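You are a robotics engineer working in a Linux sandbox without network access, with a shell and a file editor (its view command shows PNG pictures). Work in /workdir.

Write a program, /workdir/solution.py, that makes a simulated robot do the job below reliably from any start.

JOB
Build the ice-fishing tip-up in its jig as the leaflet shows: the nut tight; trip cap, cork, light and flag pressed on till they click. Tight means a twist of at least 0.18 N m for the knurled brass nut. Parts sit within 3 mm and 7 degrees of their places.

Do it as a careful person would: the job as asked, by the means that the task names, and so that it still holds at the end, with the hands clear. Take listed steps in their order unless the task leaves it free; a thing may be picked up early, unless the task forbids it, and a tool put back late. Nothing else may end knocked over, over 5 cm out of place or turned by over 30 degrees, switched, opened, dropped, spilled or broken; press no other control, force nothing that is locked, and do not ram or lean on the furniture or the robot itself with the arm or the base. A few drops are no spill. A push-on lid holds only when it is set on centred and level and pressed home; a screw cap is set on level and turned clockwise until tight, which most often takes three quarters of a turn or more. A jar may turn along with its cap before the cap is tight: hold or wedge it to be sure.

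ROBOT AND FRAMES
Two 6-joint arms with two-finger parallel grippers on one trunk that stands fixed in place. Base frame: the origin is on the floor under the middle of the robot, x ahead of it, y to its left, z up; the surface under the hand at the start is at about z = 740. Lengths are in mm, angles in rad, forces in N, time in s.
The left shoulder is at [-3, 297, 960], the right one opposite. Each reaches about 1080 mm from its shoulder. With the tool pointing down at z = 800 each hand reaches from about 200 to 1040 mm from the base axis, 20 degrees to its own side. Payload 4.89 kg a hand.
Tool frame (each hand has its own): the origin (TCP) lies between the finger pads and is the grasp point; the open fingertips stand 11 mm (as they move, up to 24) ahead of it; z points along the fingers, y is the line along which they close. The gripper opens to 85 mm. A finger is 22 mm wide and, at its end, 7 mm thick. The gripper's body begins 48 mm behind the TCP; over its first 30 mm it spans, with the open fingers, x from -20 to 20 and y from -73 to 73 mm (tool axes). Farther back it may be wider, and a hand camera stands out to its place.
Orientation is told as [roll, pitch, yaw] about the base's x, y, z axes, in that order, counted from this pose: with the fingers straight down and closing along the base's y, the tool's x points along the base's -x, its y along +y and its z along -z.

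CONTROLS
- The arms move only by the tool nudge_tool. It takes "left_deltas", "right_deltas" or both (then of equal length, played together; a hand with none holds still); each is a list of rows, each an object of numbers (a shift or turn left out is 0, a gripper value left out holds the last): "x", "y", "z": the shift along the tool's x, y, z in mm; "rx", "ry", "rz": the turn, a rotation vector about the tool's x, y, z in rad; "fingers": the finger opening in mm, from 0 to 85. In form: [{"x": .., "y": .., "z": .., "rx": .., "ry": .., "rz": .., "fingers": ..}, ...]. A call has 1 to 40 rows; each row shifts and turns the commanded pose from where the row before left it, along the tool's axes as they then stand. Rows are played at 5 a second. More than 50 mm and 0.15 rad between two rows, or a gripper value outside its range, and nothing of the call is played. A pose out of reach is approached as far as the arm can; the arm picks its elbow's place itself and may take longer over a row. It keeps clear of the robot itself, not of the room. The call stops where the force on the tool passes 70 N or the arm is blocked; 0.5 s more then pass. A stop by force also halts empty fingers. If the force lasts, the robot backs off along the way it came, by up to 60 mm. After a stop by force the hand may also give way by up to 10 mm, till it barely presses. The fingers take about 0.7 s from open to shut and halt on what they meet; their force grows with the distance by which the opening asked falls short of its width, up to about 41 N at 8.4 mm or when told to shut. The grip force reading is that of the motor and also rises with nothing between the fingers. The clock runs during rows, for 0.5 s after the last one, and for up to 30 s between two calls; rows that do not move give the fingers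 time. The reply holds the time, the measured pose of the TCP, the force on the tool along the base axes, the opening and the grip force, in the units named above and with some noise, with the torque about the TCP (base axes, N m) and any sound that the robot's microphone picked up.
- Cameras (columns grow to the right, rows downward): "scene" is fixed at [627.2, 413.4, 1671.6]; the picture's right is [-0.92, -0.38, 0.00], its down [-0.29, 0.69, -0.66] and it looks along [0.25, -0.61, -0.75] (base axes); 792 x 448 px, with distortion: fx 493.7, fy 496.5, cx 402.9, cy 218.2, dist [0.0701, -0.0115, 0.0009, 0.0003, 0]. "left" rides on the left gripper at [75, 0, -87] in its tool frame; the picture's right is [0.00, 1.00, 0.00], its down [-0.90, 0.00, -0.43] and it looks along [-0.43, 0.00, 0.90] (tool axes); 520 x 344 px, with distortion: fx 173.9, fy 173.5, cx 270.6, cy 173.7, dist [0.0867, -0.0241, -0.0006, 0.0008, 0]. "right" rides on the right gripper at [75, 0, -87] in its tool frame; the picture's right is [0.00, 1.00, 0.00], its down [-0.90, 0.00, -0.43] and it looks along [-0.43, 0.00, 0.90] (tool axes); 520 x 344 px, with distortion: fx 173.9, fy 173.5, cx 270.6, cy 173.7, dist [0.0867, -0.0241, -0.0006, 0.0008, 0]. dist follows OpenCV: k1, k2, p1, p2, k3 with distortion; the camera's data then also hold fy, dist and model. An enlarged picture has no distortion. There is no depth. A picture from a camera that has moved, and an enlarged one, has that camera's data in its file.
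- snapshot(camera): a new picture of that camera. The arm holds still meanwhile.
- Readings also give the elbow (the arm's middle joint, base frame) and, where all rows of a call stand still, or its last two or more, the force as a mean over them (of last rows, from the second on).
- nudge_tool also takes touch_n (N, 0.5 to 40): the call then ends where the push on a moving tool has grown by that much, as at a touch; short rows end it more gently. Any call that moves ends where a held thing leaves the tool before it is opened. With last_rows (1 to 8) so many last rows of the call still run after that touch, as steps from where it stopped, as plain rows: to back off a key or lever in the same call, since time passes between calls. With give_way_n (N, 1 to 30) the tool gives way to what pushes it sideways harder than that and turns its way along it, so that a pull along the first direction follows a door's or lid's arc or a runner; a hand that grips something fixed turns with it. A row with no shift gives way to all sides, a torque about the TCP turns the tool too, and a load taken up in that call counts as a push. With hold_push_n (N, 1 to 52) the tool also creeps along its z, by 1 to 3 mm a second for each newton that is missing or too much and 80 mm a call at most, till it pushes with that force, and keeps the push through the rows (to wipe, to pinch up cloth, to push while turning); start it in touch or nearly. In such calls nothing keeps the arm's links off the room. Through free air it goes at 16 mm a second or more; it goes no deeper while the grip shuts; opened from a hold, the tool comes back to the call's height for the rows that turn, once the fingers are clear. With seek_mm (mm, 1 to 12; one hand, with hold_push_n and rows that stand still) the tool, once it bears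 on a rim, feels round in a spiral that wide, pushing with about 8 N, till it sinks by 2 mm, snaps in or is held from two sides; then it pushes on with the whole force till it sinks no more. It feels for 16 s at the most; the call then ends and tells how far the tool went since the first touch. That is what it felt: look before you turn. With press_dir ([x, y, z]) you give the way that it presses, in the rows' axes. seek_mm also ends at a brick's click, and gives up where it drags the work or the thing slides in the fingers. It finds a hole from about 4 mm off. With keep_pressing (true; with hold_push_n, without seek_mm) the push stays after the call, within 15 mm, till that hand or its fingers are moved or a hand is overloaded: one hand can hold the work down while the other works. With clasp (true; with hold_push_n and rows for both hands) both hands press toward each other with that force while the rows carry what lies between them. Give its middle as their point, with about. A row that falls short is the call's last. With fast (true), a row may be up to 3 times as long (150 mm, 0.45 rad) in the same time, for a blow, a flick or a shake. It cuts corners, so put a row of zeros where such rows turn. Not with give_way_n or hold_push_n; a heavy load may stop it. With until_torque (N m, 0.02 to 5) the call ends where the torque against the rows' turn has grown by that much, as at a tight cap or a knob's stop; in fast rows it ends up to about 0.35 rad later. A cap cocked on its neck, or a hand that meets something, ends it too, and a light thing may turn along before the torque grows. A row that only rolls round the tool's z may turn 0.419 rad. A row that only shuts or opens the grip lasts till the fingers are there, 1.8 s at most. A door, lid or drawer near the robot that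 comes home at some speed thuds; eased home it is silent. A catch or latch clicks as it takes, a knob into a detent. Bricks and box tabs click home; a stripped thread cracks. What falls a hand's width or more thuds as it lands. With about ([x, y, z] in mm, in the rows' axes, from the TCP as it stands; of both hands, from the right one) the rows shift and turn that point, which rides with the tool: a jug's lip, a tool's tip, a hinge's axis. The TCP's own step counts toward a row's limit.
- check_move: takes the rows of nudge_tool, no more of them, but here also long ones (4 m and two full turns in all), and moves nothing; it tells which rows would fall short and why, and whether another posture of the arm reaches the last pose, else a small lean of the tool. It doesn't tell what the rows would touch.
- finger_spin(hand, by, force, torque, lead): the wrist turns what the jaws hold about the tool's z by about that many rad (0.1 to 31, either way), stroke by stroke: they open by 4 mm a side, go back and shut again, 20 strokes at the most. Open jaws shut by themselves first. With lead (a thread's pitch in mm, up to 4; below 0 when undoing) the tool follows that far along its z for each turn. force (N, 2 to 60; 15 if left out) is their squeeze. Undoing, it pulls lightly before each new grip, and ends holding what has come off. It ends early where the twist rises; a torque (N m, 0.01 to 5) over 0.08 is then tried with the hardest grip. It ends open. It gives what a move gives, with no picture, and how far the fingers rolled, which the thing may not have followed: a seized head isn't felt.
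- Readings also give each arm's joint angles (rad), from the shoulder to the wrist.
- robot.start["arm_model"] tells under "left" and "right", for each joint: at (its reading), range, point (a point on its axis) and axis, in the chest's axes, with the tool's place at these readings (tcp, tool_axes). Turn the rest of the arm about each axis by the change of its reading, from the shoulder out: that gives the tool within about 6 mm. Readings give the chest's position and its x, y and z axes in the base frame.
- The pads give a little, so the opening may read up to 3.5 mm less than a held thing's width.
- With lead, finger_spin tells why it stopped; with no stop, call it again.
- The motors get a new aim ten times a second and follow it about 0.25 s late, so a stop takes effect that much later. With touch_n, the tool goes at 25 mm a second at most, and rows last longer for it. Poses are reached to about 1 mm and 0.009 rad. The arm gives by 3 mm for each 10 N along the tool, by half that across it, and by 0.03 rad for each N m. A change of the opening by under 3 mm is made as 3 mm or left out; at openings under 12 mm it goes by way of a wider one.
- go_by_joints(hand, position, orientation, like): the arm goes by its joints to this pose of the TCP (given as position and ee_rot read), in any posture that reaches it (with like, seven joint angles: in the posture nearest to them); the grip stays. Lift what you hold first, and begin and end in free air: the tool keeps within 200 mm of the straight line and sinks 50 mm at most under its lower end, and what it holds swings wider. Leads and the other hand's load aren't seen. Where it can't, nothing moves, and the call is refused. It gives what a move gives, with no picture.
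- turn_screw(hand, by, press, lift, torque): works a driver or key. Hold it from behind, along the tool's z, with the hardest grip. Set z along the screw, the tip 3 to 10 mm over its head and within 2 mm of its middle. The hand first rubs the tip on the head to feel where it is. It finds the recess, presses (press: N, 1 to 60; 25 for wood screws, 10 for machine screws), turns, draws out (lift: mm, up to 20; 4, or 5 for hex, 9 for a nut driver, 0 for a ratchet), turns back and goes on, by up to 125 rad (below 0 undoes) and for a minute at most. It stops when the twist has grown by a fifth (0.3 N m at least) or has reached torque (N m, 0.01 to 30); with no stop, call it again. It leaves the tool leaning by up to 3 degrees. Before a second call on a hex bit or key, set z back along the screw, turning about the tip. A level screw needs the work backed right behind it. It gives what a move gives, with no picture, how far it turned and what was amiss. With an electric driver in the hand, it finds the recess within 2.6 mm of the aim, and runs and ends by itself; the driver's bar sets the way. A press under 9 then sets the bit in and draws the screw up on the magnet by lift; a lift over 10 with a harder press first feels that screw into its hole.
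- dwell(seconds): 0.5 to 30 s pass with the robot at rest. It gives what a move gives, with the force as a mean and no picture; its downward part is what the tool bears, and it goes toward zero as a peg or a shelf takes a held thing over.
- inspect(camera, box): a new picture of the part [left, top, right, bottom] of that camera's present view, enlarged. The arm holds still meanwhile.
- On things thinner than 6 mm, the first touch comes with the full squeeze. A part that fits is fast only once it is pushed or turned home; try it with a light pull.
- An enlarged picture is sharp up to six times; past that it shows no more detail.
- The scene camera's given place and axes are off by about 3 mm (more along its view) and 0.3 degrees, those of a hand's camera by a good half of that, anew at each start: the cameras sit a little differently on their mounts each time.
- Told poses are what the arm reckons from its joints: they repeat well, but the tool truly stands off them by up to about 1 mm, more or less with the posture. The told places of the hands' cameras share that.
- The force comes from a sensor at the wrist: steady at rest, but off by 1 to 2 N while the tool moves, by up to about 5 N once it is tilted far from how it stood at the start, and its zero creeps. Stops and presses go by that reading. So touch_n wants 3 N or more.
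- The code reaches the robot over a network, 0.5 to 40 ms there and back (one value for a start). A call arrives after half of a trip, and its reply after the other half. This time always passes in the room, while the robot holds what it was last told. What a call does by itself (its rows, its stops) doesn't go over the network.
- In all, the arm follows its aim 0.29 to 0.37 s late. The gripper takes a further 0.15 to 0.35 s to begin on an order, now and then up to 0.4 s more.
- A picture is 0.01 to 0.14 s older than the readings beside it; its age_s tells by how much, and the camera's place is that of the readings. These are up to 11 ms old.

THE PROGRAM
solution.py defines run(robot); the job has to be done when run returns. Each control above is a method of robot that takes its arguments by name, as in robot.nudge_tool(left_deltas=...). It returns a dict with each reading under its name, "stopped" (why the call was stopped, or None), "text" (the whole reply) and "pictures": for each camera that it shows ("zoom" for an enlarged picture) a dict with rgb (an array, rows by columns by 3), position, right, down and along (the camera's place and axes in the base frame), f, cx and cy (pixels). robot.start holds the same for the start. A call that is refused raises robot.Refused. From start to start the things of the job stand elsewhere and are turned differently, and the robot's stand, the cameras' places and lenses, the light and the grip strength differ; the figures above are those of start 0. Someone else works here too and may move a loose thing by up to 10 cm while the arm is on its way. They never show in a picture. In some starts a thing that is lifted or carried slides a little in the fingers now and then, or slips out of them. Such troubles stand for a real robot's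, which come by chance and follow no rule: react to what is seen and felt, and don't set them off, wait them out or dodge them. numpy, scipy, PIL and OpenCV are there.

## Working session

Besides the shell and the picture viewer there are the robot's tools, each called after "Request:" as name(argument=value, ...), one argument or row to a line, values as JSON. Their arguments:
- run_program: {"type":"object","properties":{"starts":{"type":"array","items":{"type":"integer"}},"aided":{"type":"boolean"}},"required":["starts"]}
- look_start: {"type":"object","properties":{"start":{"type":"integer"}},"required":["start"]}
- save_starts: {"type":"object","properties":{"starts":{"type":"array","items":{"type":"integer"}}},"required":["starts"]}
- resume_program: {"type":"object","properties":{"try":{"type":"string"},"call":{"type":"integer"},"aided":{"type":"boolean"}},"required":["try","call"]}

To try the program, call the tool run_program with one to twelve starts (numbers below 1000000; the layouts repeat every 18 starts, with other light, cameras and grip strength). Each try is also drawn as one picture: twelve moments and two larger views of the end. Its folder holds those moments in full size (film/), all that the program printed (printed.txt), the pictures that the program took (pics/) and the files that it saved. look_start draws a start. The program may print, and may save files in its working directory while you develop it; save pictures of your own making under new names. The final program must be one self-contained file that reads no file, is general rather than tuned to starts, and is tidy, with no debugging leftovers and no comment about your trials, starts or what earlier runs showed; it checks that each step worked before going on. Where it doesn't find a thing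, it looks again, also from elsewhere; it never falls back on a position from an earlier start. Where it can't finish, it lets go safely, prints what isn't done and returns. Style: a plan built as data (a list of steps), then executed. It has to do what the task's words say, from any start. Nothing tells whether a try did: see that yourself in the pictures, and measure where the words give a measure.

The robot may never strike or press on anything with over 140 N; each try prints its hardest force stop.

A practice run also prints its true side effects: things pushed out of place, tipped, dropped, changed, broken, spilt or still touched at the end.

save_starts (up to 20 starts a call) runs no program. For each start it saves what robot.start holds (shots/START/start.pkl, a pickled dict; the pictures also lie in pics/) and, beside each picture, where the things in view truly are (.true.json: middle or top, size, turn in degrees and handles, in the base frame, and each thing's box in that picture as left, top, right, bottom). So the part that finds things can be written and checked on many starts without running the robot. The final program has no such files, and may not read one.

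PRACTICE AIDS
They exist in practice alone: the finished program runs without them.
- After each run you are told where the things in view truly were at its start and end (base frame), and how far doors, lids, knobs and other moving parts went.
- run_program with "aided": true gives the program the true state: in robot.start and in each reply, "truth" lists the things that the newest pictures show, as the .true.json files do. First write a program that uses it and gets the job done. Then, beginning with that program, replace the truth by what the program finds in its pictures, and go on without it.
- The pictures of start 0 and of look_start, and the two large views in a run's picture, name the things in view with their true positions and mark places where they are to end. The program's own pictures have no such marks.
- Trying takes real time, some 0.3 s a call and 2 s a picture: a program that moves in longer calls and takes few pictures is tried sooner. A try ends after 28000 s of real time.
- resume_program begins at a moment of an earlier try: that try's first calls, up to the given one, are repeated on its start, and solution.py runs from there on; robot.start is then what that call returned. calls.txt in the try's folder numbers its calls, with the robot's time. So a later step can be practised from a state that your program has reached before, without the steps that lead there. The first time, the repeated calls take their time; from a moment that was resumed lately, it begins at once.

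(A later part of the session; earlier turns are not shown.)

```bash
cd /workdir; cat src/10_geometry.py src/20_parts.py src/25_plan.py
```

```text
import heapq
import itertools
import math
from dataclasses import dataclass, field, replace
from functools import cached_property, lru_cache, partial

import cv2
import numpy as np
from scipy.spatial.transform import Rotation

# ---------------------------------------------------------------------------
# Frames. A pose is a 4 x 4 matrix; lengths are in mm, turns in degrees.
# ---------------------------------------------------------------------------

X, Y, Z = np.eye(3)
FINGERS_DOWN = np.diag([-1.0, 1.0, -1.0, 1.0])


def unit(v):
    return v / np.maximum(np.linalg.norm(v, axis=-1, keepdims=True), 1e-9)


def shift(x=0.0, y=0.0, z=0.0):
    pose = np.eye(4)
    pose[:3, 3] = x, y, z
    return pose


def turn(axis, degrees=1.0):
    pose = np.eye(4)
    pose[:3, :3] = cv2.Rodrigues(np.asarray(axis, float) * math.radians(degrees))[0]
    return pose


def inverse(pose):
    return np.linalg.inv(pose)


def cross(a, b):
    return np.array([a[1] * b[2] - a[2] * b[1], a[2] * b[0] - a[0] * b[2], a[0] * b[1] - a[1] * b[0]])


def carry(pose, points):
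    return np.asarray(points) @ pose[:3, :3].T + pose[:3, 3]


def turn_of(pose):
    """The pose's rotation vector in rad."""
    return Rotation.from_matrix(pose[:3, :3]).as_rotvec()


def heading(v):
    return math.degrees(math.atan2(v[1], v[0]))


def angle_between(a, b):
    return math.degrees(math.acos(np.clip(unit(a) @ unit(b), -1, 1)))


def swing(a, b):
    """The least turn that takes direction a to direction b."""
    return turn(unit(cross(a, b)), angle_between(a, b))


def about(point, rotation):
    return shift(*point) @ rotation @ shift(*-np.asarray(point, float))


def spaced(low, high, step):
    """Middles of equal cells that are about a step long."""
    n = max(1, round((high - low) / step))
    return low + (np.arange(n) + 0.5) * (high - low) / n


def outline_of(points):
    """Convex outline, seen from above and counterclockwise."""
    return cv2.convexHull(np.asarray(points, np.float32)[:, :2].copy())[:, 0].astype(float)


def depth_in(outline, points):
    """How far each point lies inside a convex outline; negative outside."""
    inward = unit(np.roll(outline, -1, axis=0) - outline)[:, ::-1] * (-1, 1)
    return (points[..., :2] @ inward.T - (outline * inward).sum(axis=1)).min(axis=-1)


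def grid_in(outline, step, z):
    sides = [spaced(low, high, step) for low, high in zip(outline.min(axis=0), outline.max(axis=0))]
    points = np.stack(np.meshgrid(*sides, [z]), axis=-1).reshape(-1, 3)
    return points[depth_in(outline, points) > 0]


# ---------------------------------------------------------------------------
# Shapes. One description serves both for seeing a thing and for avoiding it.
# ---------------------------------------------------------------------------

def slab(start, ray, half):
    """Stretch of each ray that lies within +-half, for every coordinate."""
    ray = np.where(np.abs(ray) < 1e-9, 1e-9, ray)
    a, b = (-half - start) / ray, (half - start) / ray
    return np.minimum(a, b), np.maximum(a, b)


def outside(excess):
    """Signed distance from the amounts by which a point exceeds each extent."""
    return np.sqrt(sum(np.maximum(e, 0) ** 2 for e in excess)) + np.minimum(np.maximum.reduce(excess), 0)


class Block:
    """A box given by its ranges in x, y and z."""

    def __init__(self, x, y, z, colour=None, pose=np.eye(4)):
        spans = np.array([(-s / 2, s / 2) if np.isscalar(s) else sorted(s) for s in (x, y, z)], float)
        self.half = (spans[:, 1] - spans[:, 0]) / 2
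        self.pose = pose @ shift(*spans.mean(axis=1))
        self.colour = colour

    def distance(self, p):
        return outside([np.abs(p[..., i]) - self.half[i] for i in range(3)])

    def crossing(self, start, ray, shrink):
        near, far = slab(start, ray, np.maximum(self.half - shrink, 0.05))
        return near.max(axis=1), far.min(axis=1)

    def hull(self):
        return np.array(list(itertools.product((-1, 1), repeat=3))) * self.half

    def creases(self, step):
        for i in range(3):
            along = spaced(-self.half[i], self.half[i], step)
            for corner in self.hull():
                if corner[i] > 0:
                    points = np.tile(corner, (len(along), 1))
                    points[:, i] = along
                    yield points, np.tile(np.eye(3)[i], (len(along), 1))

    def contours(self, eye, step):
        return []

    def faces(self, step):
        for i, side in itertools.product(range(3), (-1, 1)):
            axes = [[side * h] if k == i else spaced(-h, h, step) for k, h in enumerate(self.half)]
            points = np.array(list(itertools.product(*axes)))
            yield points, np.tile(side * np.eye(3)[i], (len(points), 1))


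class Round:
    """A cylinder or cone along z, with diameters at its two ends and maybe a bore."""

    def __init__(self, z, diameter, colour=None, bore=0.0, pose=np.eye(4)):
        self.radii = np.broadcast_to(diameter, 2) / 2
        self.half = (z[1] - z[0]) / 2
        self.pose = pose @ shift(z=z[0] + self.half)
        self.colour, self.bore = colour, bore / 2

    def radius(self, z):
        return np.interp(z, (-self.half, self.half), self.radii)

    @staticmethod
    def circle(radius, z, step):
        a = spaced(0, 2 * math.pi, min(step / radius, 0.8))
        out = np.stack([np.cos(a), np.sin(a), 0 * a], axis=1)
        return out * radius + Z * z, out

    def distance(self, p):
        return outside([np.hypot(p[..., 0], p[..., 1]) - self.radii.max(), np.abs(p[..., 2]) - self.half])

    def crossing(self, start, ray, shrink):
        radius = self.radii.mean() - max(shrink, np.ptp(self.radii) / 2)
        a = np.maximum((ray[:, :2] ** 2).sum(axis=1), 1e-9)
        middle = -(start[:, :2] * ray[:, :2]).sum(axis=1) / a
        square = middle ** 2 - ((start[:, :2] ** 2).sum(axis=1) - radius ** 2) / a
        reach = np.where(square > 0, np.sqrt(np.abs(square)), -1)
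        near, far = slab(start[:, 2], ray[:, 2], max(self.half - shrink, 0.01))
        return np.maximum(near, middle - reach), np.minimum(far, middle + reach)

    def hull(self):
        return np.vstack([self.circle(r, z, 0.3 * r)[0] for r, z in zip(self.radii, (-self.half, self.half))])

    def creases(self, step):
        for radius, z in zip(self.radii, (-self.half, self.half)):
            for r in (radius, self.bore) if self.bore else (radius,):
                points, out = self.circle(r, z, step)
                yield points, np.cross(Z, out)

    def contours(self, eye, step):
        slope = (self.radii[1] - self.radii[0]) / (2 * self.half)
        cosine = (self.radii.mean() + slope * eye[2]) / max(math.hypot(*eye[:2]), 1e-6)
        if abs(cosine) < 1 and self.half > 1:
            z = spaced(-self.half, self.half, step)
            for side in (-1, 1):
                a = math.atan2(eye[1], eye[0]) + side * math.acos(cosine)
                out = np.array([math.cos(a), math.sin(a), 0])
                yield np.outer(self.radius(z), out) + np.outer(z, Z), np.tile(unit(Z + slope * out), (len(z), 1))

    def faces(self, step):
        if self.half > 0.2:
            for z in spaced(-self.half, self.half, step):
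                yield self.circle(self.radius(z), z, step)
        for radius, side in zip(self.radii, (-1, 1)):
            for r in spaced(self.bore, radius, step):
                points, _ = self.circle(r, side * self.half, step)
                yield points, np.tile(side * Z, (len(points), 1))


class Shape:
    """A union of solids; step is the spacing of the points that stand for it."""

    def __init__(self, solids, step):
        self.solids, self.step = solids, step
        self.local = [inverse(s.pose) for s in solids]
        self.hull = np.vstack([carry(s.pose, s.hull()) for s in solids])
        self.middle = (self.hull.min(axis=0) + self.hull.max(axis=0)) / 2
        self.half = np.ptp(self.hull, axis=0) / 2
        self.radius = np.linalg.norm(self.hull - self.middle, axis=1).max()

    def distance(self, points):
        return np.minimum.reduce([s.distance(carry(t, points)) for s, t in zip(self.solids, self.local)])

    def nearest(self, points, far):
        """Distance of the nearest point, or far if that is less."""
        points = points[(np.abs(points - self.middle) < self.half + far).all(axis=1)]
        return min(far, self.distance(points).min()) if len(points) else far

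    def hides(self, points, eye, shrink=0.35):
        """Which points the shape covers for an eye; all in the shape's frame."""
        hidden = np.zeros(len(points), bool)
        rays = eye - points
        share = np.clip(((self.middle - points) * rays).sum(axis=1) / (rays ** 2).sum(axis=1), 0, 1)
        if not (np.linalg.norm(points + share[:, None] * rays - self.middle, axis=1) < self.radius).any():
            return hidden
        for solid, local in zip(self.solids, self.local):
            start = carry(local, points)
            near, far = solid.crossing(start, carry(local, eye) - start, shrink)
            hidden |= np.maximum(near, 1e-3) < np.minimum(far, 1)
        return hidden

    def gather(self, pieces_of):
        """Points, their directions and their solids' numbers, over all solids."""
        pieces = [(carry(s.pose, p), d @ s.pose[:3, :3].T, np.full(len(p), i))
                  for i, s in enumerate(self.solids) for p, d in pieces_of(s, self.local[i])]
        pieces.append((np.empty((0, 3)), np.empty((0, 3)), np.empty(0, int)))
        return [np.concatenate(column) for column in zip(*pieces)]

    @cached_property
    def creases(self):
        return self.gather(lambda s, _: s.creases(self.step / 2))

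    @cached_property
    def skin(self):
        points, normals, owner = self.gather(lambda s, _: s.faces(self.step))
        bare = self.distance(points + 0.3 * normals) > -0.05 - 0.5 * self.taper
        return points[bare], normals[bare], owner[bare]

    @cached_property
    def taper(self):
        return 2 * max([np.ptp(s.radii) for s in self.solids if isinstance(s, Round)], default=0)

    @cached_property
    def cloud(self):
        return np.vstack([self.skin[0], self.creases[0][::2], self.hull])

    def edges(self, eye):
        """Points and tangents of the edges that an eye sees."""
        contours = self.gather(lambda s, local: s.contours(carry(local, eye), self.step / 2))
        points, tangents = (np.vstack([self.creases[i], contours[i]]) for i in (0, 1))
        seen = ~self.hides(points, eye)
        return points[seen], tangents[seen]


def gap(one, other, far):
    """Distance between two (shape, pose) pairs, or far if that is less."""
    (shape, pose), (other_shape, other_pose) = one, other
    relative = inverse(other_pose) @ pose
    far = other_shape.nearest(carry(relative, shape.cloud), far)
    return far if far < 0 else shape.nearest(carry(inverse(relative), other_shape.cloud), far)
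# ---------------------------------------------------------------------------
# The kit. A part's frame has its origin under the part and z up, as it is built in.
# ---------------------------------------------------------------------------

TABLE = 740.0
UPRIGHT, UPSIDE_DOWN, ON_SIDE = np.eye(4), turn(X, 180), turn(Y, 90)


@dataclass(frozen=True, eq=False)
class Rest:
    """A way of lying about: how the thing is tipped, after how many degrees it looks the same, and its support."""
    tipped: np.ndarray
    period: float = 360.0
    lift: float = 0.0


@dataclass(frozen=True, eq=False)
class Grip:
    """Where the pads meet a part. The frame's y is the closing line and its x runs along the part.

    A grip that doesn't build only serves to move the part. With a skew, the pads come at an angle and square it.
    """
    frame: np.ndarray
    width: float
    builds: bool = True
    skew: np.ndarray = None

    def squared(self, pose):
        """The part's pose once the fingers have shut."""
        return pose if self.skew is None else pose @ self.frame @ self.skew @ inverse(self.frame)


@dataclass(frozen=True, eq=False)
class Thing:
    """Rests are in order of likelihood. It looks the same when turned about z by a multiple of period.

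    Let go in one of its leanings, it tips over onto its next side.
    """
    name: str
    shape: Shape
    rests: tuple
    grips: tuple = ()
    period: int = 360
    reversible: bool = False
    leanings: tuple = ()

    @property
    def is_thin(self):
        return self.shape.half.min() < 3

    def likes(self, pose, step=30):
        """The poses in which it would look just as in this one."""
        sides = [UPRIGHT] + [about(self.shape.middle, UPSIDE_DOWN)] * self.reversible
        return [pose @ turn(Z, yaw) @ side for side in sides for yaw in np.arange(0, 360, self.period or step)]

    def laid(self, rest):
        """Its pose in that rest, over the origin of a table's frame."""
        middle = carry(rest.tipped, self.shape.middle)
        return shift(-middle[0], -middle[1], rest.lift - carry(rest.tipped, self.shape.hull)[:, 2].min()) @ rest.tipped


def grips_round(z, diameter, step=15, builds=True, skew=None):
    return tuple(Grip(shift(z=z) @ turn(Z, a) @ turn(Y, -90), diameter, builds, skew) for a in range(0, 180, step))


def moving_grips(waist, *sections):
    """Further grips for a round part that lies on its side, at some (z, diameter) sections.

    Only its waist may be met askew; near an end the pads would squeeze it out.
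    """
    return (sum((grips_round(*section, builds=False) for section in (waist, *sections)), ())
            + sum((grips_round(*waist, builds=False, skew=turn(Z, angle)) for angle in (-40, -25, -12, 12, 25, 40)), ()))


def grip_ends(length):
    return (Grip(shift(z=length / 2) @ turn(X, 90), length, builds=False),)


def ring(x, z, diameter, colour=None, bore=0.0):
    return Round((z - 0.05, z + 0.05), diameter, colour, bore, shift(x))


def stick(length, bridge, colour):
    """A stick along x with a half lap; bridge is the height range that is left in the middle."""
    return [Block((11.3, length / 2), 22, (0, 19.6), colour), Block((-11.3, -length / 2), 22, (0, 19.6), colour),
            Block(22.6, 22, bridge, colour), ring(0, bridge[0], 8.6), ring(0, bridge[1], 8.6)]


def stick_grips():
    """Grips for building, for a far reach at a slant, and shallow ones for turning a stick over."""
    places = (-27, 27, -60, 60, -90, 90)
    return (tuple(Grip(shift(x, 0, 10), 22.0, builds=abs(x) < 40) for x in places)
            + tuple(Grip(shift(x, 0, 17), 22.0, False, turn(X, roll)) for x in places for roll in (-21, -13, 13, 21))
            + tuple(Grip(shift(x, 0, 1), 22.0, builds=False) for x in places)
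            + tuple(Grip(shift(x, y, 10) @ turn(X, 90), 20.0, builds=False) for x in places for y in (-8, 8)))


def jig_solids():
    solids = [Block(70, 250, (0, 4.3), "wood"), Block(48, 48, (4.3, 28.2), "umber"), Block(16, 16, (28.15, 28.25))]
    for end in (-1, 1):
        solids.append(Block(40, (end * 98, end * 112), (4.3, 109.6), "wood"))
        solids += [Block((side * 11.5, side * 20), (end * 98, end * 112), (109.6, 120), "umber") for side in (-1, 1)]
    return solids


STICK_RESTS = (Rest(UPRIGHT), Rest(turn(X, 90)), Rest(turn(X, -90)), Rest(UPSIDE_DOWN))
STICK_LEANINGS = tuple(Rest(turn(X, roll)) for roll in (-36, 36, -126, 126))
WASHER_RESTS = (Rest(UPRIGHT, 0, lift=14), Rest(UPRIGHT, 0))
PEG_HOLES = {"green": -105.0, "white": -62.0, "red": 105.0}

JIG = Thing("jig", Shape(jig_solids(), 7), (Rest(UPRIGHT, 180),))
HOLDER = Thing("shaft holder", Shape([Block(200, 40, (0, 23.5), "wood")], 7), (Rest(UPRIGHT, 180),))
RACK = Thing("washer rack", Shape([Block(106, 24, (0, 3.5), "wood"), Block(106, (3, 7), (3.5, 14), "wood"),
                                   Block(106, (-7, -3), (3.5, 14), "wood")], 5), (Rest(UPRIGHT, 180),))
STAND_SHEET = Block(420, 3, (0, 305), "paper", shift(y=-94.5) @ turn(X, -29.1))
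STAND = Thing("leaflet stand", Shape([Block(420, 192, (0, 1.5), "paper"), STAND_SHEET], 18), (Rest(UPRIGHT),))
STAND_RIBS = Shape([Block(8, (-80, 0), (0, 200), pose=shift(x, 96) @ turn(X, 28)) for x in (-126, 126)], 12)

SHAFT = Thing("spool shaft", Shape([
    Block(15, 15, (0, 24), "brass"), Round((24, 28.7), 28, "brass"), Round((28.7, 127), 8, "steel"),
    Round((127, 157.5), 8, "steel"), Round((157.5, 158.5), (8, 6), "steel")], 3.5),
    (Rest(UPRIGHT, 0, lift=5), *(Rest(turn(Y, 94) @ turn(Z, roll)) for roll in (0, 30, 60))),
    grips_round(140, 8) + grips_round(100, 8) + grips_round(55, 8), 90)
SPOOL = Thing("line spool", Shape([
    Round((0, 2.6), 58, "white", 9), Round((2.6, 19.3), 51.4), Round((19.3, 22), 58, "white"),
    Round((22, 35.7), 24, "white", 9)], 4),
    (Rest(UPRIGHT, 0), Rest(UPSIDE_DOWN, 0), Rest(ON_SIDE)), grips_round(29, 24) + grips_round(13, 58) + grip_ends(36), 0)
RED_WASHER = Thing("red drag washer", Shape([Round((0, 3.8), 28, "red", 9)], 2.5),
                   WASHER_RESTS, grips_round(3.8, 28), 0, reversible=True)
TUBE = Thing("black guide tube", Shape([Round((0, 35.7), 18, "black", 9)], 2.5),
             (Rest(UPRIGHT, 0), Rest(ON_SIDE, 180)), grips_round(26, 18) + grips_round(18, 18) + grip_ends(36), 0,
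             reversible=True)
PALE_STICK = Thing("pale cross stick", Shape(stick(270, (0, 9.6), "pale"), 5),
                   STICK_RESTS, stick_grips(), 180, leanings=STICK_LEANINGS)
ORANGE_STICK = Thing("orange flag stick", Shape(
    stick(250, (10, 19.6), "orange") + [ring(x, 19.65, 20, colour, 6.3) for colour, x in PEG_HOLES.items()], 5),
    STICK_RESTS, stick_grips(), leanings=STICK_LEANINGS)
STEEL_WASHER = Thing("steel top washer", Shape([Round((0, 3.8), 22, "steel", 9)], 2.5),
                     WASHER_RESTS, grips_round(3.8, 22), 0, reversible=True)
NUT = Thing("knurled brass nut", Shape([Round((0, 3.5), 18, "brass", 8), Round((3.5, 13.7), 27.7, "brass", 8)], 2.5),
            (Rest(UPRIGHT, 0), Rest(UPSIDE_DOWN, 0), Rest(ON_SIDE)),
            grips_round(9, 28) + grips_round(4.5, 28, builds=False) + grips_round(12.7, 28, builds=False), 0)
CAP = Thing("black trip cap", Shape([
    Round((0, 17.7), 16, "black"), Round((-34, 34), 3.2, "steel", pose=shift(z=14.4) @ ON_SIDE)], 2.5),
    (Rest(UPRIGHT, 180), Rest(UPSIDE_DOWN, 180), Rest(turn(X, 90))),
    tuple(Grip(shift(z=10) @ turn(Z, a) @ turn(Y, -90), 16.0) for a in (0, -15, 15)) + grip_ends(18)
    + tuple(Grip(shift(z=z) @ turn(Z, a) @ turn(Y, -90), width, builds=False)
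            for z, width in ((14.4, 68.0), (4, 16.0)) for a in (80, 85, 90, 95, 100)), 180)
CORK = Thing("hook cork", Shape([Round((0, 14.2), 5.8, "pale"), Round((14.2, 35.8), (18.2, 20.5), "pale")], 2.5),
             (Rest(turn(Y, 86)), Rest(UPSIDE_DOWN, 0)),
             grips_round(30, 20) + moving_grips((25, 19.5), (39, 20), (6, 6), (-1, 6)) + grip_ends(36), 0)
LIGHT = Thing("green strike light", Shape([
    Round((0, 13.8), 5.7, "black"), Round((13.8, 32), 17.7, "black"), Round((32, 44), 16, "green"),
    Round((44, 49), (16, 8), "green")], 2.5), (Rest(turn(Y, 91)),),
    grips_round(30, 18) + moving_grips((28, 18), (47, 16), (39, 16), (19, 18), (6, 6), (-1, 6)) + grip_ends(49), 0)
FLAG = Thing("red signal flag", Shape([
    Round((0, 13.5), 5.7, "steel"), Round((13.5, 35.3), 20.6, "red"), Round((35.3, 113), 4.2, "white"),
    Round((113, 127.5), 12, "red"), Block((2, 50), 1, (65, 105), "red")], 3),
    (Rest(turn(Y, 92) @ turn(Z, 80)), Rest(turn(Y, 92) @ turn(Z, -80))),
    grips_round(30, 21, step=5) + moving_grips((24, 21), (6, 6), (120, 12)))
# ---------------------------------------------------------------------------
# The leaflet, step by step.
# ---------------------------------------------------------------------------

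@dataclass(frozen=True, eq=False)
class Step:
    """The part goes to seat, a pose in the frame of base. It first engages entry mm above that.

    It counts as seen there from a score of proof on.
    """
    part: Thing
    base: Thing
    seat: np.ndarray
    entry: float
    finish: str
    proof: float = 0.32

    def goal(self, bench):
        return bench.poses[self.base] @ self.seat


PLAN = [
    Step(SHAFT, JIG, shift(z=5), 24, "lay"),
    Step(SPOOL, SHAFT, shift(z=29.7), 129, "lay"),
    Step(RED_WASHER, SHAFT, shift(z=66), 93, "lay"),
    Step(TUBE, SHAFT, shift(z=70), 89, "lay"),
    Step(PALE_STICK, SHAFT, shift(z=106) @ turn(Z, 90), 53, "lay"),
    Step(ORANGE_STICK, SHAFT, shift(z=106) @ turn(Z, 180), 43, "lay"),
    Step(STEEL_WASHER, SHAFT, shift(z=126), 33, "lay", proof=0.7),
    Step(NUT, SHAFT, shift(z=130), 29, "screw"),
    Step(CAP, SHAFT, shift(z=149.5), 9, "press"),
    Step(CORK, ORANGE_STICK, shift(PEG_HOLES["white"], 0, 6), 14, "press"),
    Step(LIGHT, ORANGE_STICK, shift(PEG_HOLES["green"], 0, 6), 14, "press", proof=0.26),
    Step(FLAG, ORANGE_STICK, shift(PEG_HOLES["red"], 0, 6), 14, "press"),
]
```

```bash
cd /workdir; cat src/60_grasp.py src/50_bench.py
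```

```text
# ---------------------------------------------------------------------------
# Grasps: one hold has to suit both the place where a part lies and the place where it goes.
# ---------------------------------------------------------------------------

HOVER = 60.0
ENTRY_GAP = 12.0
BITES = (16.0, 11.0, 7.5, 5.5, 4.0)
SLIDES = {slide: 0.09 * slide for slide in (0.0, 4.0, 7.0, 12.0, 20.0, 30.0, 42.0)}
DROPS = {0.0: 0.0, 2.0: 2.5, 4.0: 4.0}
LETTING_GO = 10.0
STEEPEST = 72.0
SLACK, EASY, HARD = 0.4, 7.0, 16.0


@dataclass(frozen=True)
class Transfer:
    """A way to move a part. It is let go slide mm above its goal; come and leave point away from the two ends."""
    cost: float
    grip: Grip
    held: np.ndarray
    opening: float = None
    come: np.ndarray = None
    goal: np.ndarray = None
    slide: float = None
    leave: np.ndarray = None

    def tool_at(self, pose, back=0.0):
        """The tool's pose for taking the part from a pose, or that far before it."""
        tool = self.grip.squared(pose) @ inverse(self.held)
        return shift(*self.come * back) @ tool if back else tool


def strain(kinematics, tool):
    """Cost of a tool pose for its slant and for the arm's stretch; infinite out of reach."""
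    joints = kinematics.joints(tool, spare=6)
    slant = angle_between(tool[:3, 2], -Z)
    if joints is None or slant > STEEPEST:
        return math.inf
    return (slant / 50) ** 3 + 2 * max(0, 0.7 - joints[2]) + 0.1 * abs(joints[5]) + 4 * max(0, abs(joints[5]) - 2.8)


def cramp(room):
    """Cost of having little room."""
    return math.inf if room < 0.8 else 0.08 * max(0, 7 - room) ** 2


def underside(thing, pose):
    return carry(pose, thing.shape.hull)[:, 2].min()


def fallen(part, pose):
    """The pose brought straight down to the table."""
    return shift(z=TABLE - underside(part, pose)) @ pose


def pad_spots(tilt, bite, thin):
    """Where on a tilted pad a part may be met: how far from its middle line and from its end.

    The pad's lowest corner reaches bite mm below that spot. A thin part that lies flat has to be taken by that corner.
    """
    sine, cosine = math.sin(math.radians(tilt)), math.cos(math.radians(tilt))
    by_corner = thin and bite < min(BITES)
    for aside in [8 * np.sign(sine)] if by_corner else [7 * sine, 0] if abs(tilt) > 35 else [7 * sine]:
        inset = (bite - (PAD_WIDTH / 2 - abs(aside)) * abs(sine)) / cosine
        if inset > (0.9 if by_corner else 2.2):
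            yield aside, inset


def holds(part, pose, grips, upright_tool):
    """The grips, tool poses and own costs with which a part can be taken."""
    floors = {TABLE, underside(part, pose)} if underside(part, pose) > TABLE + 2.5 else {TABLE}
    for grip in grips:
        frame = grip.squared(pose) @ grip.frame
        askew = abs(90 - angle_between(frame[:3, 1], Z))
        if askew > 32:
            continue
        lever = max(0, np.linalg.norm((frame[:3, 3] - carry(pose, part.shape.middle))[:2]) - 30)
        awkward = askew / 12 + lever / 60 + 0.6 * (grip.width < 7 or grip.width > 30) + 1.5 * (grip.width > 60)
        awkward += 0 if grip.skew is None else 0.6 + 2 * np.linalg.norm(turn_of(grip.skew))
        plumb = math.degrees(math.atan2(-frame[2, 0], -frame[2, 2]))
        lowest = frame[2, 3] - 1.0 - (grip.width / 2 + 16) * math.sin(math.radians(askew))
        bites = {min(bite, (lowest - floor) / math.cos(math.radians(askew))) for bite in BITES for floor in floors}
        for tilt, bite in itertools.product([0] if upright_tool else np.arange(-60, 61, 7.5), bites):
            for aside, inset in pad_spots(tilt, bite, part.is_thin):
                tool = frame @ turn(Y, plumb + tilt) @ shift(aside, 0, inset - fingertip(grip.width))
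                for roll in (0, 180):
                    yield grip, tool @ turn(Z, roll), awkward + 8 / min(bite, 12) + 3 / min(inset, 6) - 1.15


class Planner:
    """Best-first search for a transfer; the costly checks of room are made last."""

    def __init__(self, bench, part, goal, step=None):
        self.bench, self.part = bench.but({part: None}), part
        self.goals, self.step, self.known = part.likes(goal, 30 if step else 15), step, {}
        self.entry, self.socketed = step.entry if step else 20.0, False

    def way_out(self, tool, opening, pose, loaded):
        """Cost and direction of the best straight way between a tool pose at the part and free air."""
        fingers = fingers_shape(round(opening))
        ways = [(math.inf, None)]
        for extra, direction in [(0, Z)] + [(0.3, -tool[:3, 2])] * (not (loaded and self.socketed)):
            room = 8.0
            for distance in (HOVER, 10, 22, 38):
                there = shift(*direction * distance)
                room = min(room, self.bench.room(there @ tool, opening, room))
                if room > 0:
                    room = min(room, 2 * gap((fingers, there @ tool), (self.part.shape, pose), room))
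                if room > 0 and loaded and distance > 30:
                    room = self.bench.room_for(self.part.shape, there @ pose, room)
                if room <= 0:
                    break
            ways.append((extra + cramp(room), direction))
            if ways[-1][0] < 0.3:
                break
        return min(ways, key=lambda way: way[0])

    def taking(self, transfer, pose):
        """The transfer with its way in, and the cost of that added."""
        tool, width = transfer.tool_at(pose), transfer.grip.width
        best = replace(transfer, cost=math.inf)
        if transfer.grip.skew is not None and self.bench.room_for(self.part.shape, transfer.grip.squared(pose), 1) < -1:
            return best
        for extra, spare in zip((0, 0.8), (16, 9) if transfer.grip.skew is None else (30, 18)):
            room = 2 * gap((fingers_shape(round(width + spare)), tool), (self.part.shape, pose), 3.5)
            for opening in (width + spare, width):
                room = self.bench.room(tool, opening, room) if room > 0 else room
            cost = cramp(room)
            if transfer.cost + extra + cost < best.cost:
                way, come = self.way_out(tool, width + spare, pose, loaded=True)
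                if (cost := transfer.cost + extra + max(cost, way)) < best.cost:
                    best = replace(transfer, cost=cost, opening=width + spare, come=come)
        return best

    def putting(self, transfer):
        """The transfer with its best goal, and the cost of that added. Holds that differ by a symmetry share it."""
        held = transfer.held
        key = transfer.grip.width, (np.round(held[:3, 0 if self.part.period else 2:] * 20) + 0.0).tobytes()
            self.known[key] = self.best_release(transfer)
        cost, tool, slide, leave = self.known[key]
        return replace(transfer, cost=transfer.cost + cost, goal=tool @ held, slide=slide, leave=leave)

    def best_release(self, transfer):
        best = math.inf, UPRIGHT, None, None
        held, width = (self.part.shape, transfer.held), transfer.grip.width
        if gap((fingers_shape(round(width + 5)), UPRIGHT), held, 1) < 1 or gap((GRIPPER_BODY, UPRIGHT), held, 6) < 6:
            return best
        kinematics, tools = self.bench.kinematics, [goal @ inverse(transfer.held) for goal in self.goals]
        strains = [strain(kinematics, shift(z=self.entry + ENTRY_GAP) @ tool) for tool in tools]
        for i in np.argsort(strains):
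            if strains[i] >= best[0] - SLACK:
                break
            for cost, slide, leave in self.releases(tools[i], transfer, best[0] - strains[i]):
                if strains[i] + cost < best[0]:
                    best = strains[i] + cost, tools[i], slide, leave
        return best

    def releases(self, tool, transfer, limit):
        """Cost, slide and way out for letting go at or above a tool pose."""
        width = transfer.grip.width
        slides = DROPS if self.step is None else SLIDES if self.step.finish == "lay" else {0.0: 0.0}
        for slide, extra in slides.items():
            if extra >= limit or slide > max(0, self.entry - 15):
                return
            room = self.bench.room(shift(z=slide) @ tool, width + LETTING_GO, 7)
            for height in np.linspace(slide, self.entry + ENTRY_GAP, 4):
                if extra + cramp(room) < limit:
                    room = self.bench.room(shift(z=height) @ tool, width, room)
            if extra + cramp(room) < limit:
                way, leave = self.way_out(shift(z=slide) @ tool, width + LETTING_GO, tool @ transfer.held, loaded=False)
                cost = extra + max(way, cramp(room))
                limit = min(limit, cost)
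                yield cost, slide, leave

    def search(self, pose, limit=HARD):
        """About the cheapest transfer from a pose, or None."""
        upright_tool = bool(self.step) and self.step.finish == "screw"
        self.socketed = pose[2, 2] > 0.9 and self.bench.room_for(self.part.shape, pose, 1) < -2.5
        ups = np.array([goal[2, :3] for goal in self.goals])
        grips, heap = [grip for grip in self.part.grips if grip.builds or not self.step], []
        for grip, tool, cost in holds(self.part, pose, grips, upright_tool):
            held = inverse(tool) @ grip.squared(pose)
            slant = math.degrees(math.acos(min(1, (-ups @ held[2, :3]).max())))
            if slant < (5 if upright_tool else STEEPEST):
                cost += strain(self.bench.kinematics, tool) + 1.5 * self.bench.failed_at(tool)
                heap.append((cost + (slant / 50) ** 3, len(heap), Transfer(cost, grip, held)))
        heapq.heapify(heap)
        while heap and heap[0][0] < limit:
            _, number, transfer = heapq.heappop(heap)
            if transfer.come is not None:
                return transfer
            if transfer.goal is None:
                transfer = self.putting(transfer)
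                heapq.heappush(heap, (transfer.cost - SLACK / 2, number, transfer))
            else:
                transfer = self.taking(transfer, pose)
                heapq.heappush(heap, (transfer.cost - SLACK, number, transfer))
        return None


def free_spots(benches, part, rest):
    """Poses for putting a part down within easy reach, with much room on all of the benches; best first."""
    bench, cell = benches[0], 4.0
    corner = bench.mat.min(axis=0) - 100

    def cells(points):
        return np.moveaxis(np.clip((points[..., :2] - corner) / cell, 0, 499).astype(int), -1, 0)

    free = np.zeros((500, 500), np.uint8)
    cv2.fillConvexPoly(free, cells(bench.mat)[::-1].T.astype(np.int32), 1)
    for shape, pose in (cover for b in benches for cover in b.but({part: None}).covers):
        for solid in shape.solids:
            cv2.fillConvexPoly(free, cells(outline_of(carry(pose @ solid.pose, solid.hull())))[::-1].T.astype(np.int32), 0)
    room = cv2.distanceTransform(free, cv2.DIST_L2, 5) * cell
    spots = grid_in(bench.mat, 15, TABLE)
    far = np.linalg.norm((spots - bench.kinematics.base)[:, :2], axis=1)
    remote = 0.2 * np.maximum(0, np.abs(far - 680) - 70) + 0.02 * np.linalg.norm(spots - bench.poses[part][:3, 3], axis=1)
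    ranked = []
    for yaw in spaced(0, rest.period, 30):
        pose = turn(Z, yaw) @ part.laid(rest)
        least = room[tuple(cells(spots[:, None] + carry(pose, part.shape.cloud[::9])))].min(axis=1)
        merit = np.where(least > 14, np.minimum(least, 55) - remote, -np.inf)
        for _ in range(2 if rest.period else 6):
            if merit[best := merit.argmax()] > -np.inf:
                ranked.append((merit[best], shift(*spots[best]) @ pose))
                merit[np.linalg.norm(spots - spots[best], axis=1) < 90] = -np.inf
    return [pose for _, pose in sorted(ranked, key=lambda entry: -entry[0])]


def foreseen(bench, step):
    """The bench with the steps before this one done."""
    for earlier in PLAN[:PLAN.index(step)]:
        bench = bench.but({earlier.part: earlier.goal(bench)})
    return bench


def building(bench, step):
    return Planner(bench, step.part, step.goal(bench), step)


def staging(bench, step, later):
    """A transfer that puts a part down where it is easy to build in on the later bench, or at least rights it a bit."""
    part, pose = step.part, bench.poses[step.part]
    onward, righting = building(later, step), []

    def wrongness(pose):
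        """Degrees from upright, and a share of those by which its top points away from the arm."""
        lean = angle_between(pose[:3, 2], Z)
        away = angle_between(pose[:3, 2] * (1, 1, 0), (bench.kinematics.base - pose[:3, 3]) * (1, 1, 0))
        return lean + 0.2 * away * (15 < lean < 165)

    def first_transfer(options):
        transfers = (Planner(bench, part, spot).search(pose) for _, spot in sorted(options, key=lambda option: option[0]))
        return next(filter(None, transfers), None)

    for rest in part.rests + part.leanings:
        if rest.lift or angle_between(rest.tipped[2, :3], pose[2, :3]) > 135 and not part.reversible:
            continue
        options = []
        for spot in free_spots([bench, later], part, rest):
            if rest in part.rests and (follow := onward.search(spot, EASY)):
                options.append((round(follow.cost), spot))
            elif wrongness(spot) < wrongness(pose) - 10:
                righting.append((round(wrongness(spot) / 10), spot))
        if transfer := first_transfer(options):
            return transfer
    return first_transfer(righting)


def strokes(bench, part, pose):
    """Shifts that bring a part over free ground to where it has more room or is nearer; best first.

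    A round part that lies on its side is best drawn along its axis.
    """
    middle, ranked = carry(pose, part.shape.middle), []
    for azimuth, length in itertools.product(range(0, 360, 30), (45, 80, 120)):
        way = carry(turn(Z, heading(pose[:3, 2]) + azimuth), X * length)
        rooms = [bench.room_for(part.shape, shift(*way * share + 2 * Z) @ pose, 1) for share in np.linspace(12 / length, 1, 9)]
        if min(rooms) > 0 and depth_in(bench.mat, middle + way) > 50:
            remote = max(0, np.linalg.norm((middle + way - bench.kinematics.base)[:2]) - 800)
            rolling = abs(cross(unit(way), pose[:3, 2])[2])
            room = bench.room_for(part.shape, fallen(part, shift(*way) @ pose), 40)
            ranked.append((0.3 * remote + 0.05 * length + 40 * rolling - room, way))
    return [way for _, way in sorted(ranked, key=lambda entry: entry[0])]


def dragging(bench, part):
    """Tool poses for drawing a part along under the shut fingertips: above, on it, at the end and away; or None."""
    pose, fingers = bench.poses[part], fingers_shape(0)
    planner, middle, skin = Planner(bench, part, pose), carry(pose, part.shape.middle), carry(pose, part.shape.cloud)
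    top = skin[skin[:, 2] > skin[:, 2].max() - 0.7].mean(axis=0)
    azimuth = heading(middle - bench.kinematics.base)
    slants = [(0, 0)] + list(itertools.product((15, 30, 45, 60), (0, -40, 40, -80, 80)))
    for way, (tilt, side), roll in itertools.product(strokes(planner.bench, part, pose), slants, (0, 90, -90, 180)):
        tool = facing(top, azimuth + side, tilt, roll, 0, 0)
        corners = carry(tool, fingers.hull)
        first = shift(*top - corners[corners[:, 2] < corners[:, 2].min() + 1].mean(axis=0)) @ tool
        path = [shift(*way * share) @ first for share in np.linspace(0, 1, 7)]
        if not bench.failed_at(first) and all(planner.bench.room(tool, 0) > 1.5 for tool in path):
            come, leave = (planner.way_out(tool, 0, tool @ inverse(first) @ pose, False) for tool in (first, path[-1]))
            if come[0] + leave[0] < math.inf:
                return shift(*come[1] * HOVER) @ first, first, path[-1], shift(*leave[1] * HOVER) @ path[-1]
    return None
# ---------------------------------------------------------------------------
# The bench: what stands where, how much room the arm has, and ways through the air.
# ---------------------------------------------------------------------------

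class Bump(Trouble):
    """The arm has met something where free air was expected."""


@dataclass(frozen=True)
class Bench:
    """What is known to stand about, and tool poses that have led to trouble.

    Until all is found, floor keeps the arm high. Ghosts keep it out of places where a lost part may still be.
    """
    kinematics: Kinematics
    poses: dict = field(default_factory=dict)
    stands: tuple = ()
    mat: np.ndarray = None
    floor: float = TABLE
    failures: tuple = ()
    ghosts: tuple = ()

    def failed_at(self, tool):
        return sum(np.allclose(tool[:3, :3], failed[:3, :3], atol=0.3) and np.allclose(tool, failed, atol=12)
                   for failed in self.failures)

    def but(self, changes):
        """The bench as it would be with things moved, or taken away (None)."""
        poses = {thing: pose for thing, pose in {**self.poses, **changes}.items() if pose is not None}
        return replace(self, poses=poses)

    @cached_property
    def covers(self):
        return [(thing.shape, pose) for thing, pose in self.poses.items()] + [(STAND.shape, p) for p in self.stands]

    @cached_property
    def obstacles(self):
        return self.covers + [(STAND_RIBS, pose) for pose in self.stands] + list(self.ghosts)

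    @cached_property
    def boxes(self):
        """For all obstacles: the maps from the base frame to their bounding boxes, and the boxes' half sizes."""
        maps = np.array([inverse(pose @ shift(*shape.middle)) for shape, pose in self.obstacles]).reshape(-1, 4, 4)
        return maps, np.array([shape.half for shape, _ in self.obstacles]).reshape(-1, 3)

    def headroom(self, shape, pose):
        """Height of a shape over the table; beside the mat other things may lie."""
        corners = carry(pose, shape.hull)
        low = corners[:, 2].min() - self.floor
        if self.mat is not None and low < 60:
            low = (corners[:, 2] - 30 * (depth_in(self.mat, corners) < -30)).min() - self.floor
        return low

    def room_for(self, shape, pose, far):
        maps, halves = self.boxes
        relative = maps @ pose @ shift(*shape.middle)
        apart = (np.abs(relative[:, :3, 3]) - np.abs(relative[:, :3, :3]) @ shape.half - halves).max(axis=1)
        for i in np.argsort(apart):
            if far < max(apart[i], 0):
                break
            far = gap((shape, pose), self.obstacles[i], far)
        return far

    def sunk_share(self, shape, pose):
        """The share of a shape that would lie inside other things."""
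        points = carry(pose, shape.cloud)
        return np.any([other.distance(carry(inverse(place), points)) < -1 for other, place in self.covers], axis=0).mean()

    def room_round(self, points, radius, far):
        """The room round balls of some radius."""
        maps, halves = self.boxes
        far = min(far + radius, points[:, 2].min() - self.floor - 10)
        local = maps[:, :3, :3] @ points.T + maps[:, :3, 3:]
        for i in np.flatnonzero((np.abs(local) < halves[:, :, None] + far).all(axis=1).any(axis=1)):
            shape = self.obstacles[i][0]
            far = shape.nearest(local[i].T + shape.middle, far)
        return far - radius

    def room(self, tool, opening, far=12.0, load=None, passing=False):
        """The least gap round the arm at a pose; bulky parts count as nearer.

        A load is a (shape, pose in the hand) pair. In passing, the hand may come nearer to its own arm.
        """
        fingers = fingers_shape(round(opening))
        if self.headroom(fingers, tool) < 0.8 or (far := self.room_for(fingers, tool, far)) <= 0:
            return -1.0
        far = min(self.headroom(GRIPPER_BODY, tool), self.room_for(GRIPPER_BODY, tool, far + 5)) - 5
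        if far <= 0 or (joints := self.kinematics.joints(tool)) is None:
            return -1.0
        arm, wrist = self.kinematics.links(joints)
        far = min(self.room_round(arm, ARM_RADIUS + 3, far), self.room_round(wrist, WRIST_RADIUS + 5, far))
        carried = [(GRIPPER_BODY, tool), (fingers, tool)]
        if load and far > 0:
            carried.append((load[0], tool @ load[1]))
            far = self.room_for(*carried[-1], min(far, self.headroom(*carried[-1])))
        to_arm = min(shape.nearest(carry(inverse(pose), arm), ARM_RADIUS + 30) for shape, pose in carried) - ARM_RADIUS
        return min(far, 10 * to_arm if passing else to_arm - 3)

    def arc(self, start, end, step):
        """Poses between two sets of joint angles, each a row apart."""
        count = 1
        while True:
            poses = [self.kinematics.pose(q) for q in np.linspace(start, end, count + 1)]
            if all(len(straight(a, b, step, step / 215)) == 1 for a, b in zip(poses, poses[1:])):
                return poses[1:]
            count += 1 + count // 4

    def detours(self, start, goal):
        """Chains of joint angles to go by: direct, ever higher and nearer to the base, then by way of a station."""
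        kinematics, random = self.kinematics, np.random.default_rng(0)

        def raised(pose, up, inward, back=0.0):
            way = up * Z + inward * unit((kinematics.base - pose[:3, 3]) * (1, 1, 0))
            return kinematics.joints(shift(*way) @ pose @ shift(z=-back), spare=5)

        yield []
        for up, inward in ((40, 0), (80, 20), (130, 50), (180, 90), (240, 140), (60, 80), (120, 160)):
            height = min(start[2, 3], goal[2, 3]) + up
            yield [raised(pose, max(0, height - pose[2, 3]), inward * (pose[2, 3] < height)) for pose in (start, goal)]
            yield [raised(start, up, inward), raised(goal, up, inward)]
        azimuth = heading(start[:3, 3] + goal[:3, 3] - 2 * kinematics.base)
        for widest_roll in np.linspace(0, 2, 100):
            first, last = (raised(pose, *random.uniform(0, (200, 150, 80))) for pose in (start, goal))
            middle = kinematics.joints(self.station(azimuth, *random.uniform((550, 950), (750, 1150))))
            if first is not None and last is not None:
                rolls = np.array([first[5], last[5]]) + widest_roll * random.uniform(-1, 1, 2)
                yield [first, *map(np.append, (first[:5], middle[:5], middle[:5], last[:5]), rolls.repeat(2)), last]

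    def route(self, start, joints, goal, opening, load=None):
        """Poses that lead from a pose with some joint readings to the goal, or None.

        Tight ways are a last resort and are gone slowly.
        """
        room_at = partial(self.room, opening=opening, far=25, load=load, passing=True)
        rooms = room_at(start), room_at(goal)
        first, last = self.kinematics.joints(start, spare=-3), self.kinematics.joints(goal)
        if self.room(goal, opening) <= 0:
            return None
        first = joints if first is None else first
        first[5] += 2 * math.pi * round((joints[5] - first[5]) / (2 * math.pi))

        def is_free(pose, share):
            needed = min(22, *(room - 1 + 0.1 * np.linalg.norm((pose - end)[:3, 3]) for room, end in zip(rooms, (start, goal))))
            return room_at(pose) >= min(needed, share * needed)

        for share, step, count in ((1, 30, 40), (0.6, 20, 50), (0.3, 12, None)):
            for vias in itertools.islice(self.detours(start, goal), count):
                if all(via is not None for via in vias):
                    chain = [first, *vias, last]
                    poses = [pose for a, b in zip(chain, chain[1:]) for pose in self.arc(a, b, step)][:-1]
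                    if all(is_free(pose, share) for pose in poses):
                        return poses + [goal]
        return None

    def station(self, azimuth, radius, height, tilt=0.0):
        """A tool pose in polar terms about the arm's base, tilted outward."""
        return (shift(*self.kinematics.base[:2], height) @ turn(Z, azimuth) @ shift(radius)
                @ turn(Y, -tilt) @ FINGERS_DOWN)

    def area(self, beyond, radius):
        """Outline of the mat and a little beyond, within a radius of the arm's base."""
        points = grid_in(self.mat + beyond * unit(self.mat - self.mat.mean(axis=0)), 10, TABLE)
        return outline_of(points[np.linalg.norm((points - self.kinematics.base)[:, :2], axis=1) < radius])


def facing(point, azimuth, tilt, roll, distance, aside=10.0):
    """A tool pose that points at a spot from a distance, tilted toward an azimuth."""
    return shift(*point) @ turn(Z, azimuth) @ turn(Y, -tilt) @ turn(Z, roll) @ FINGERS_DOWN @ shift(-aside, 0, -distance)
```

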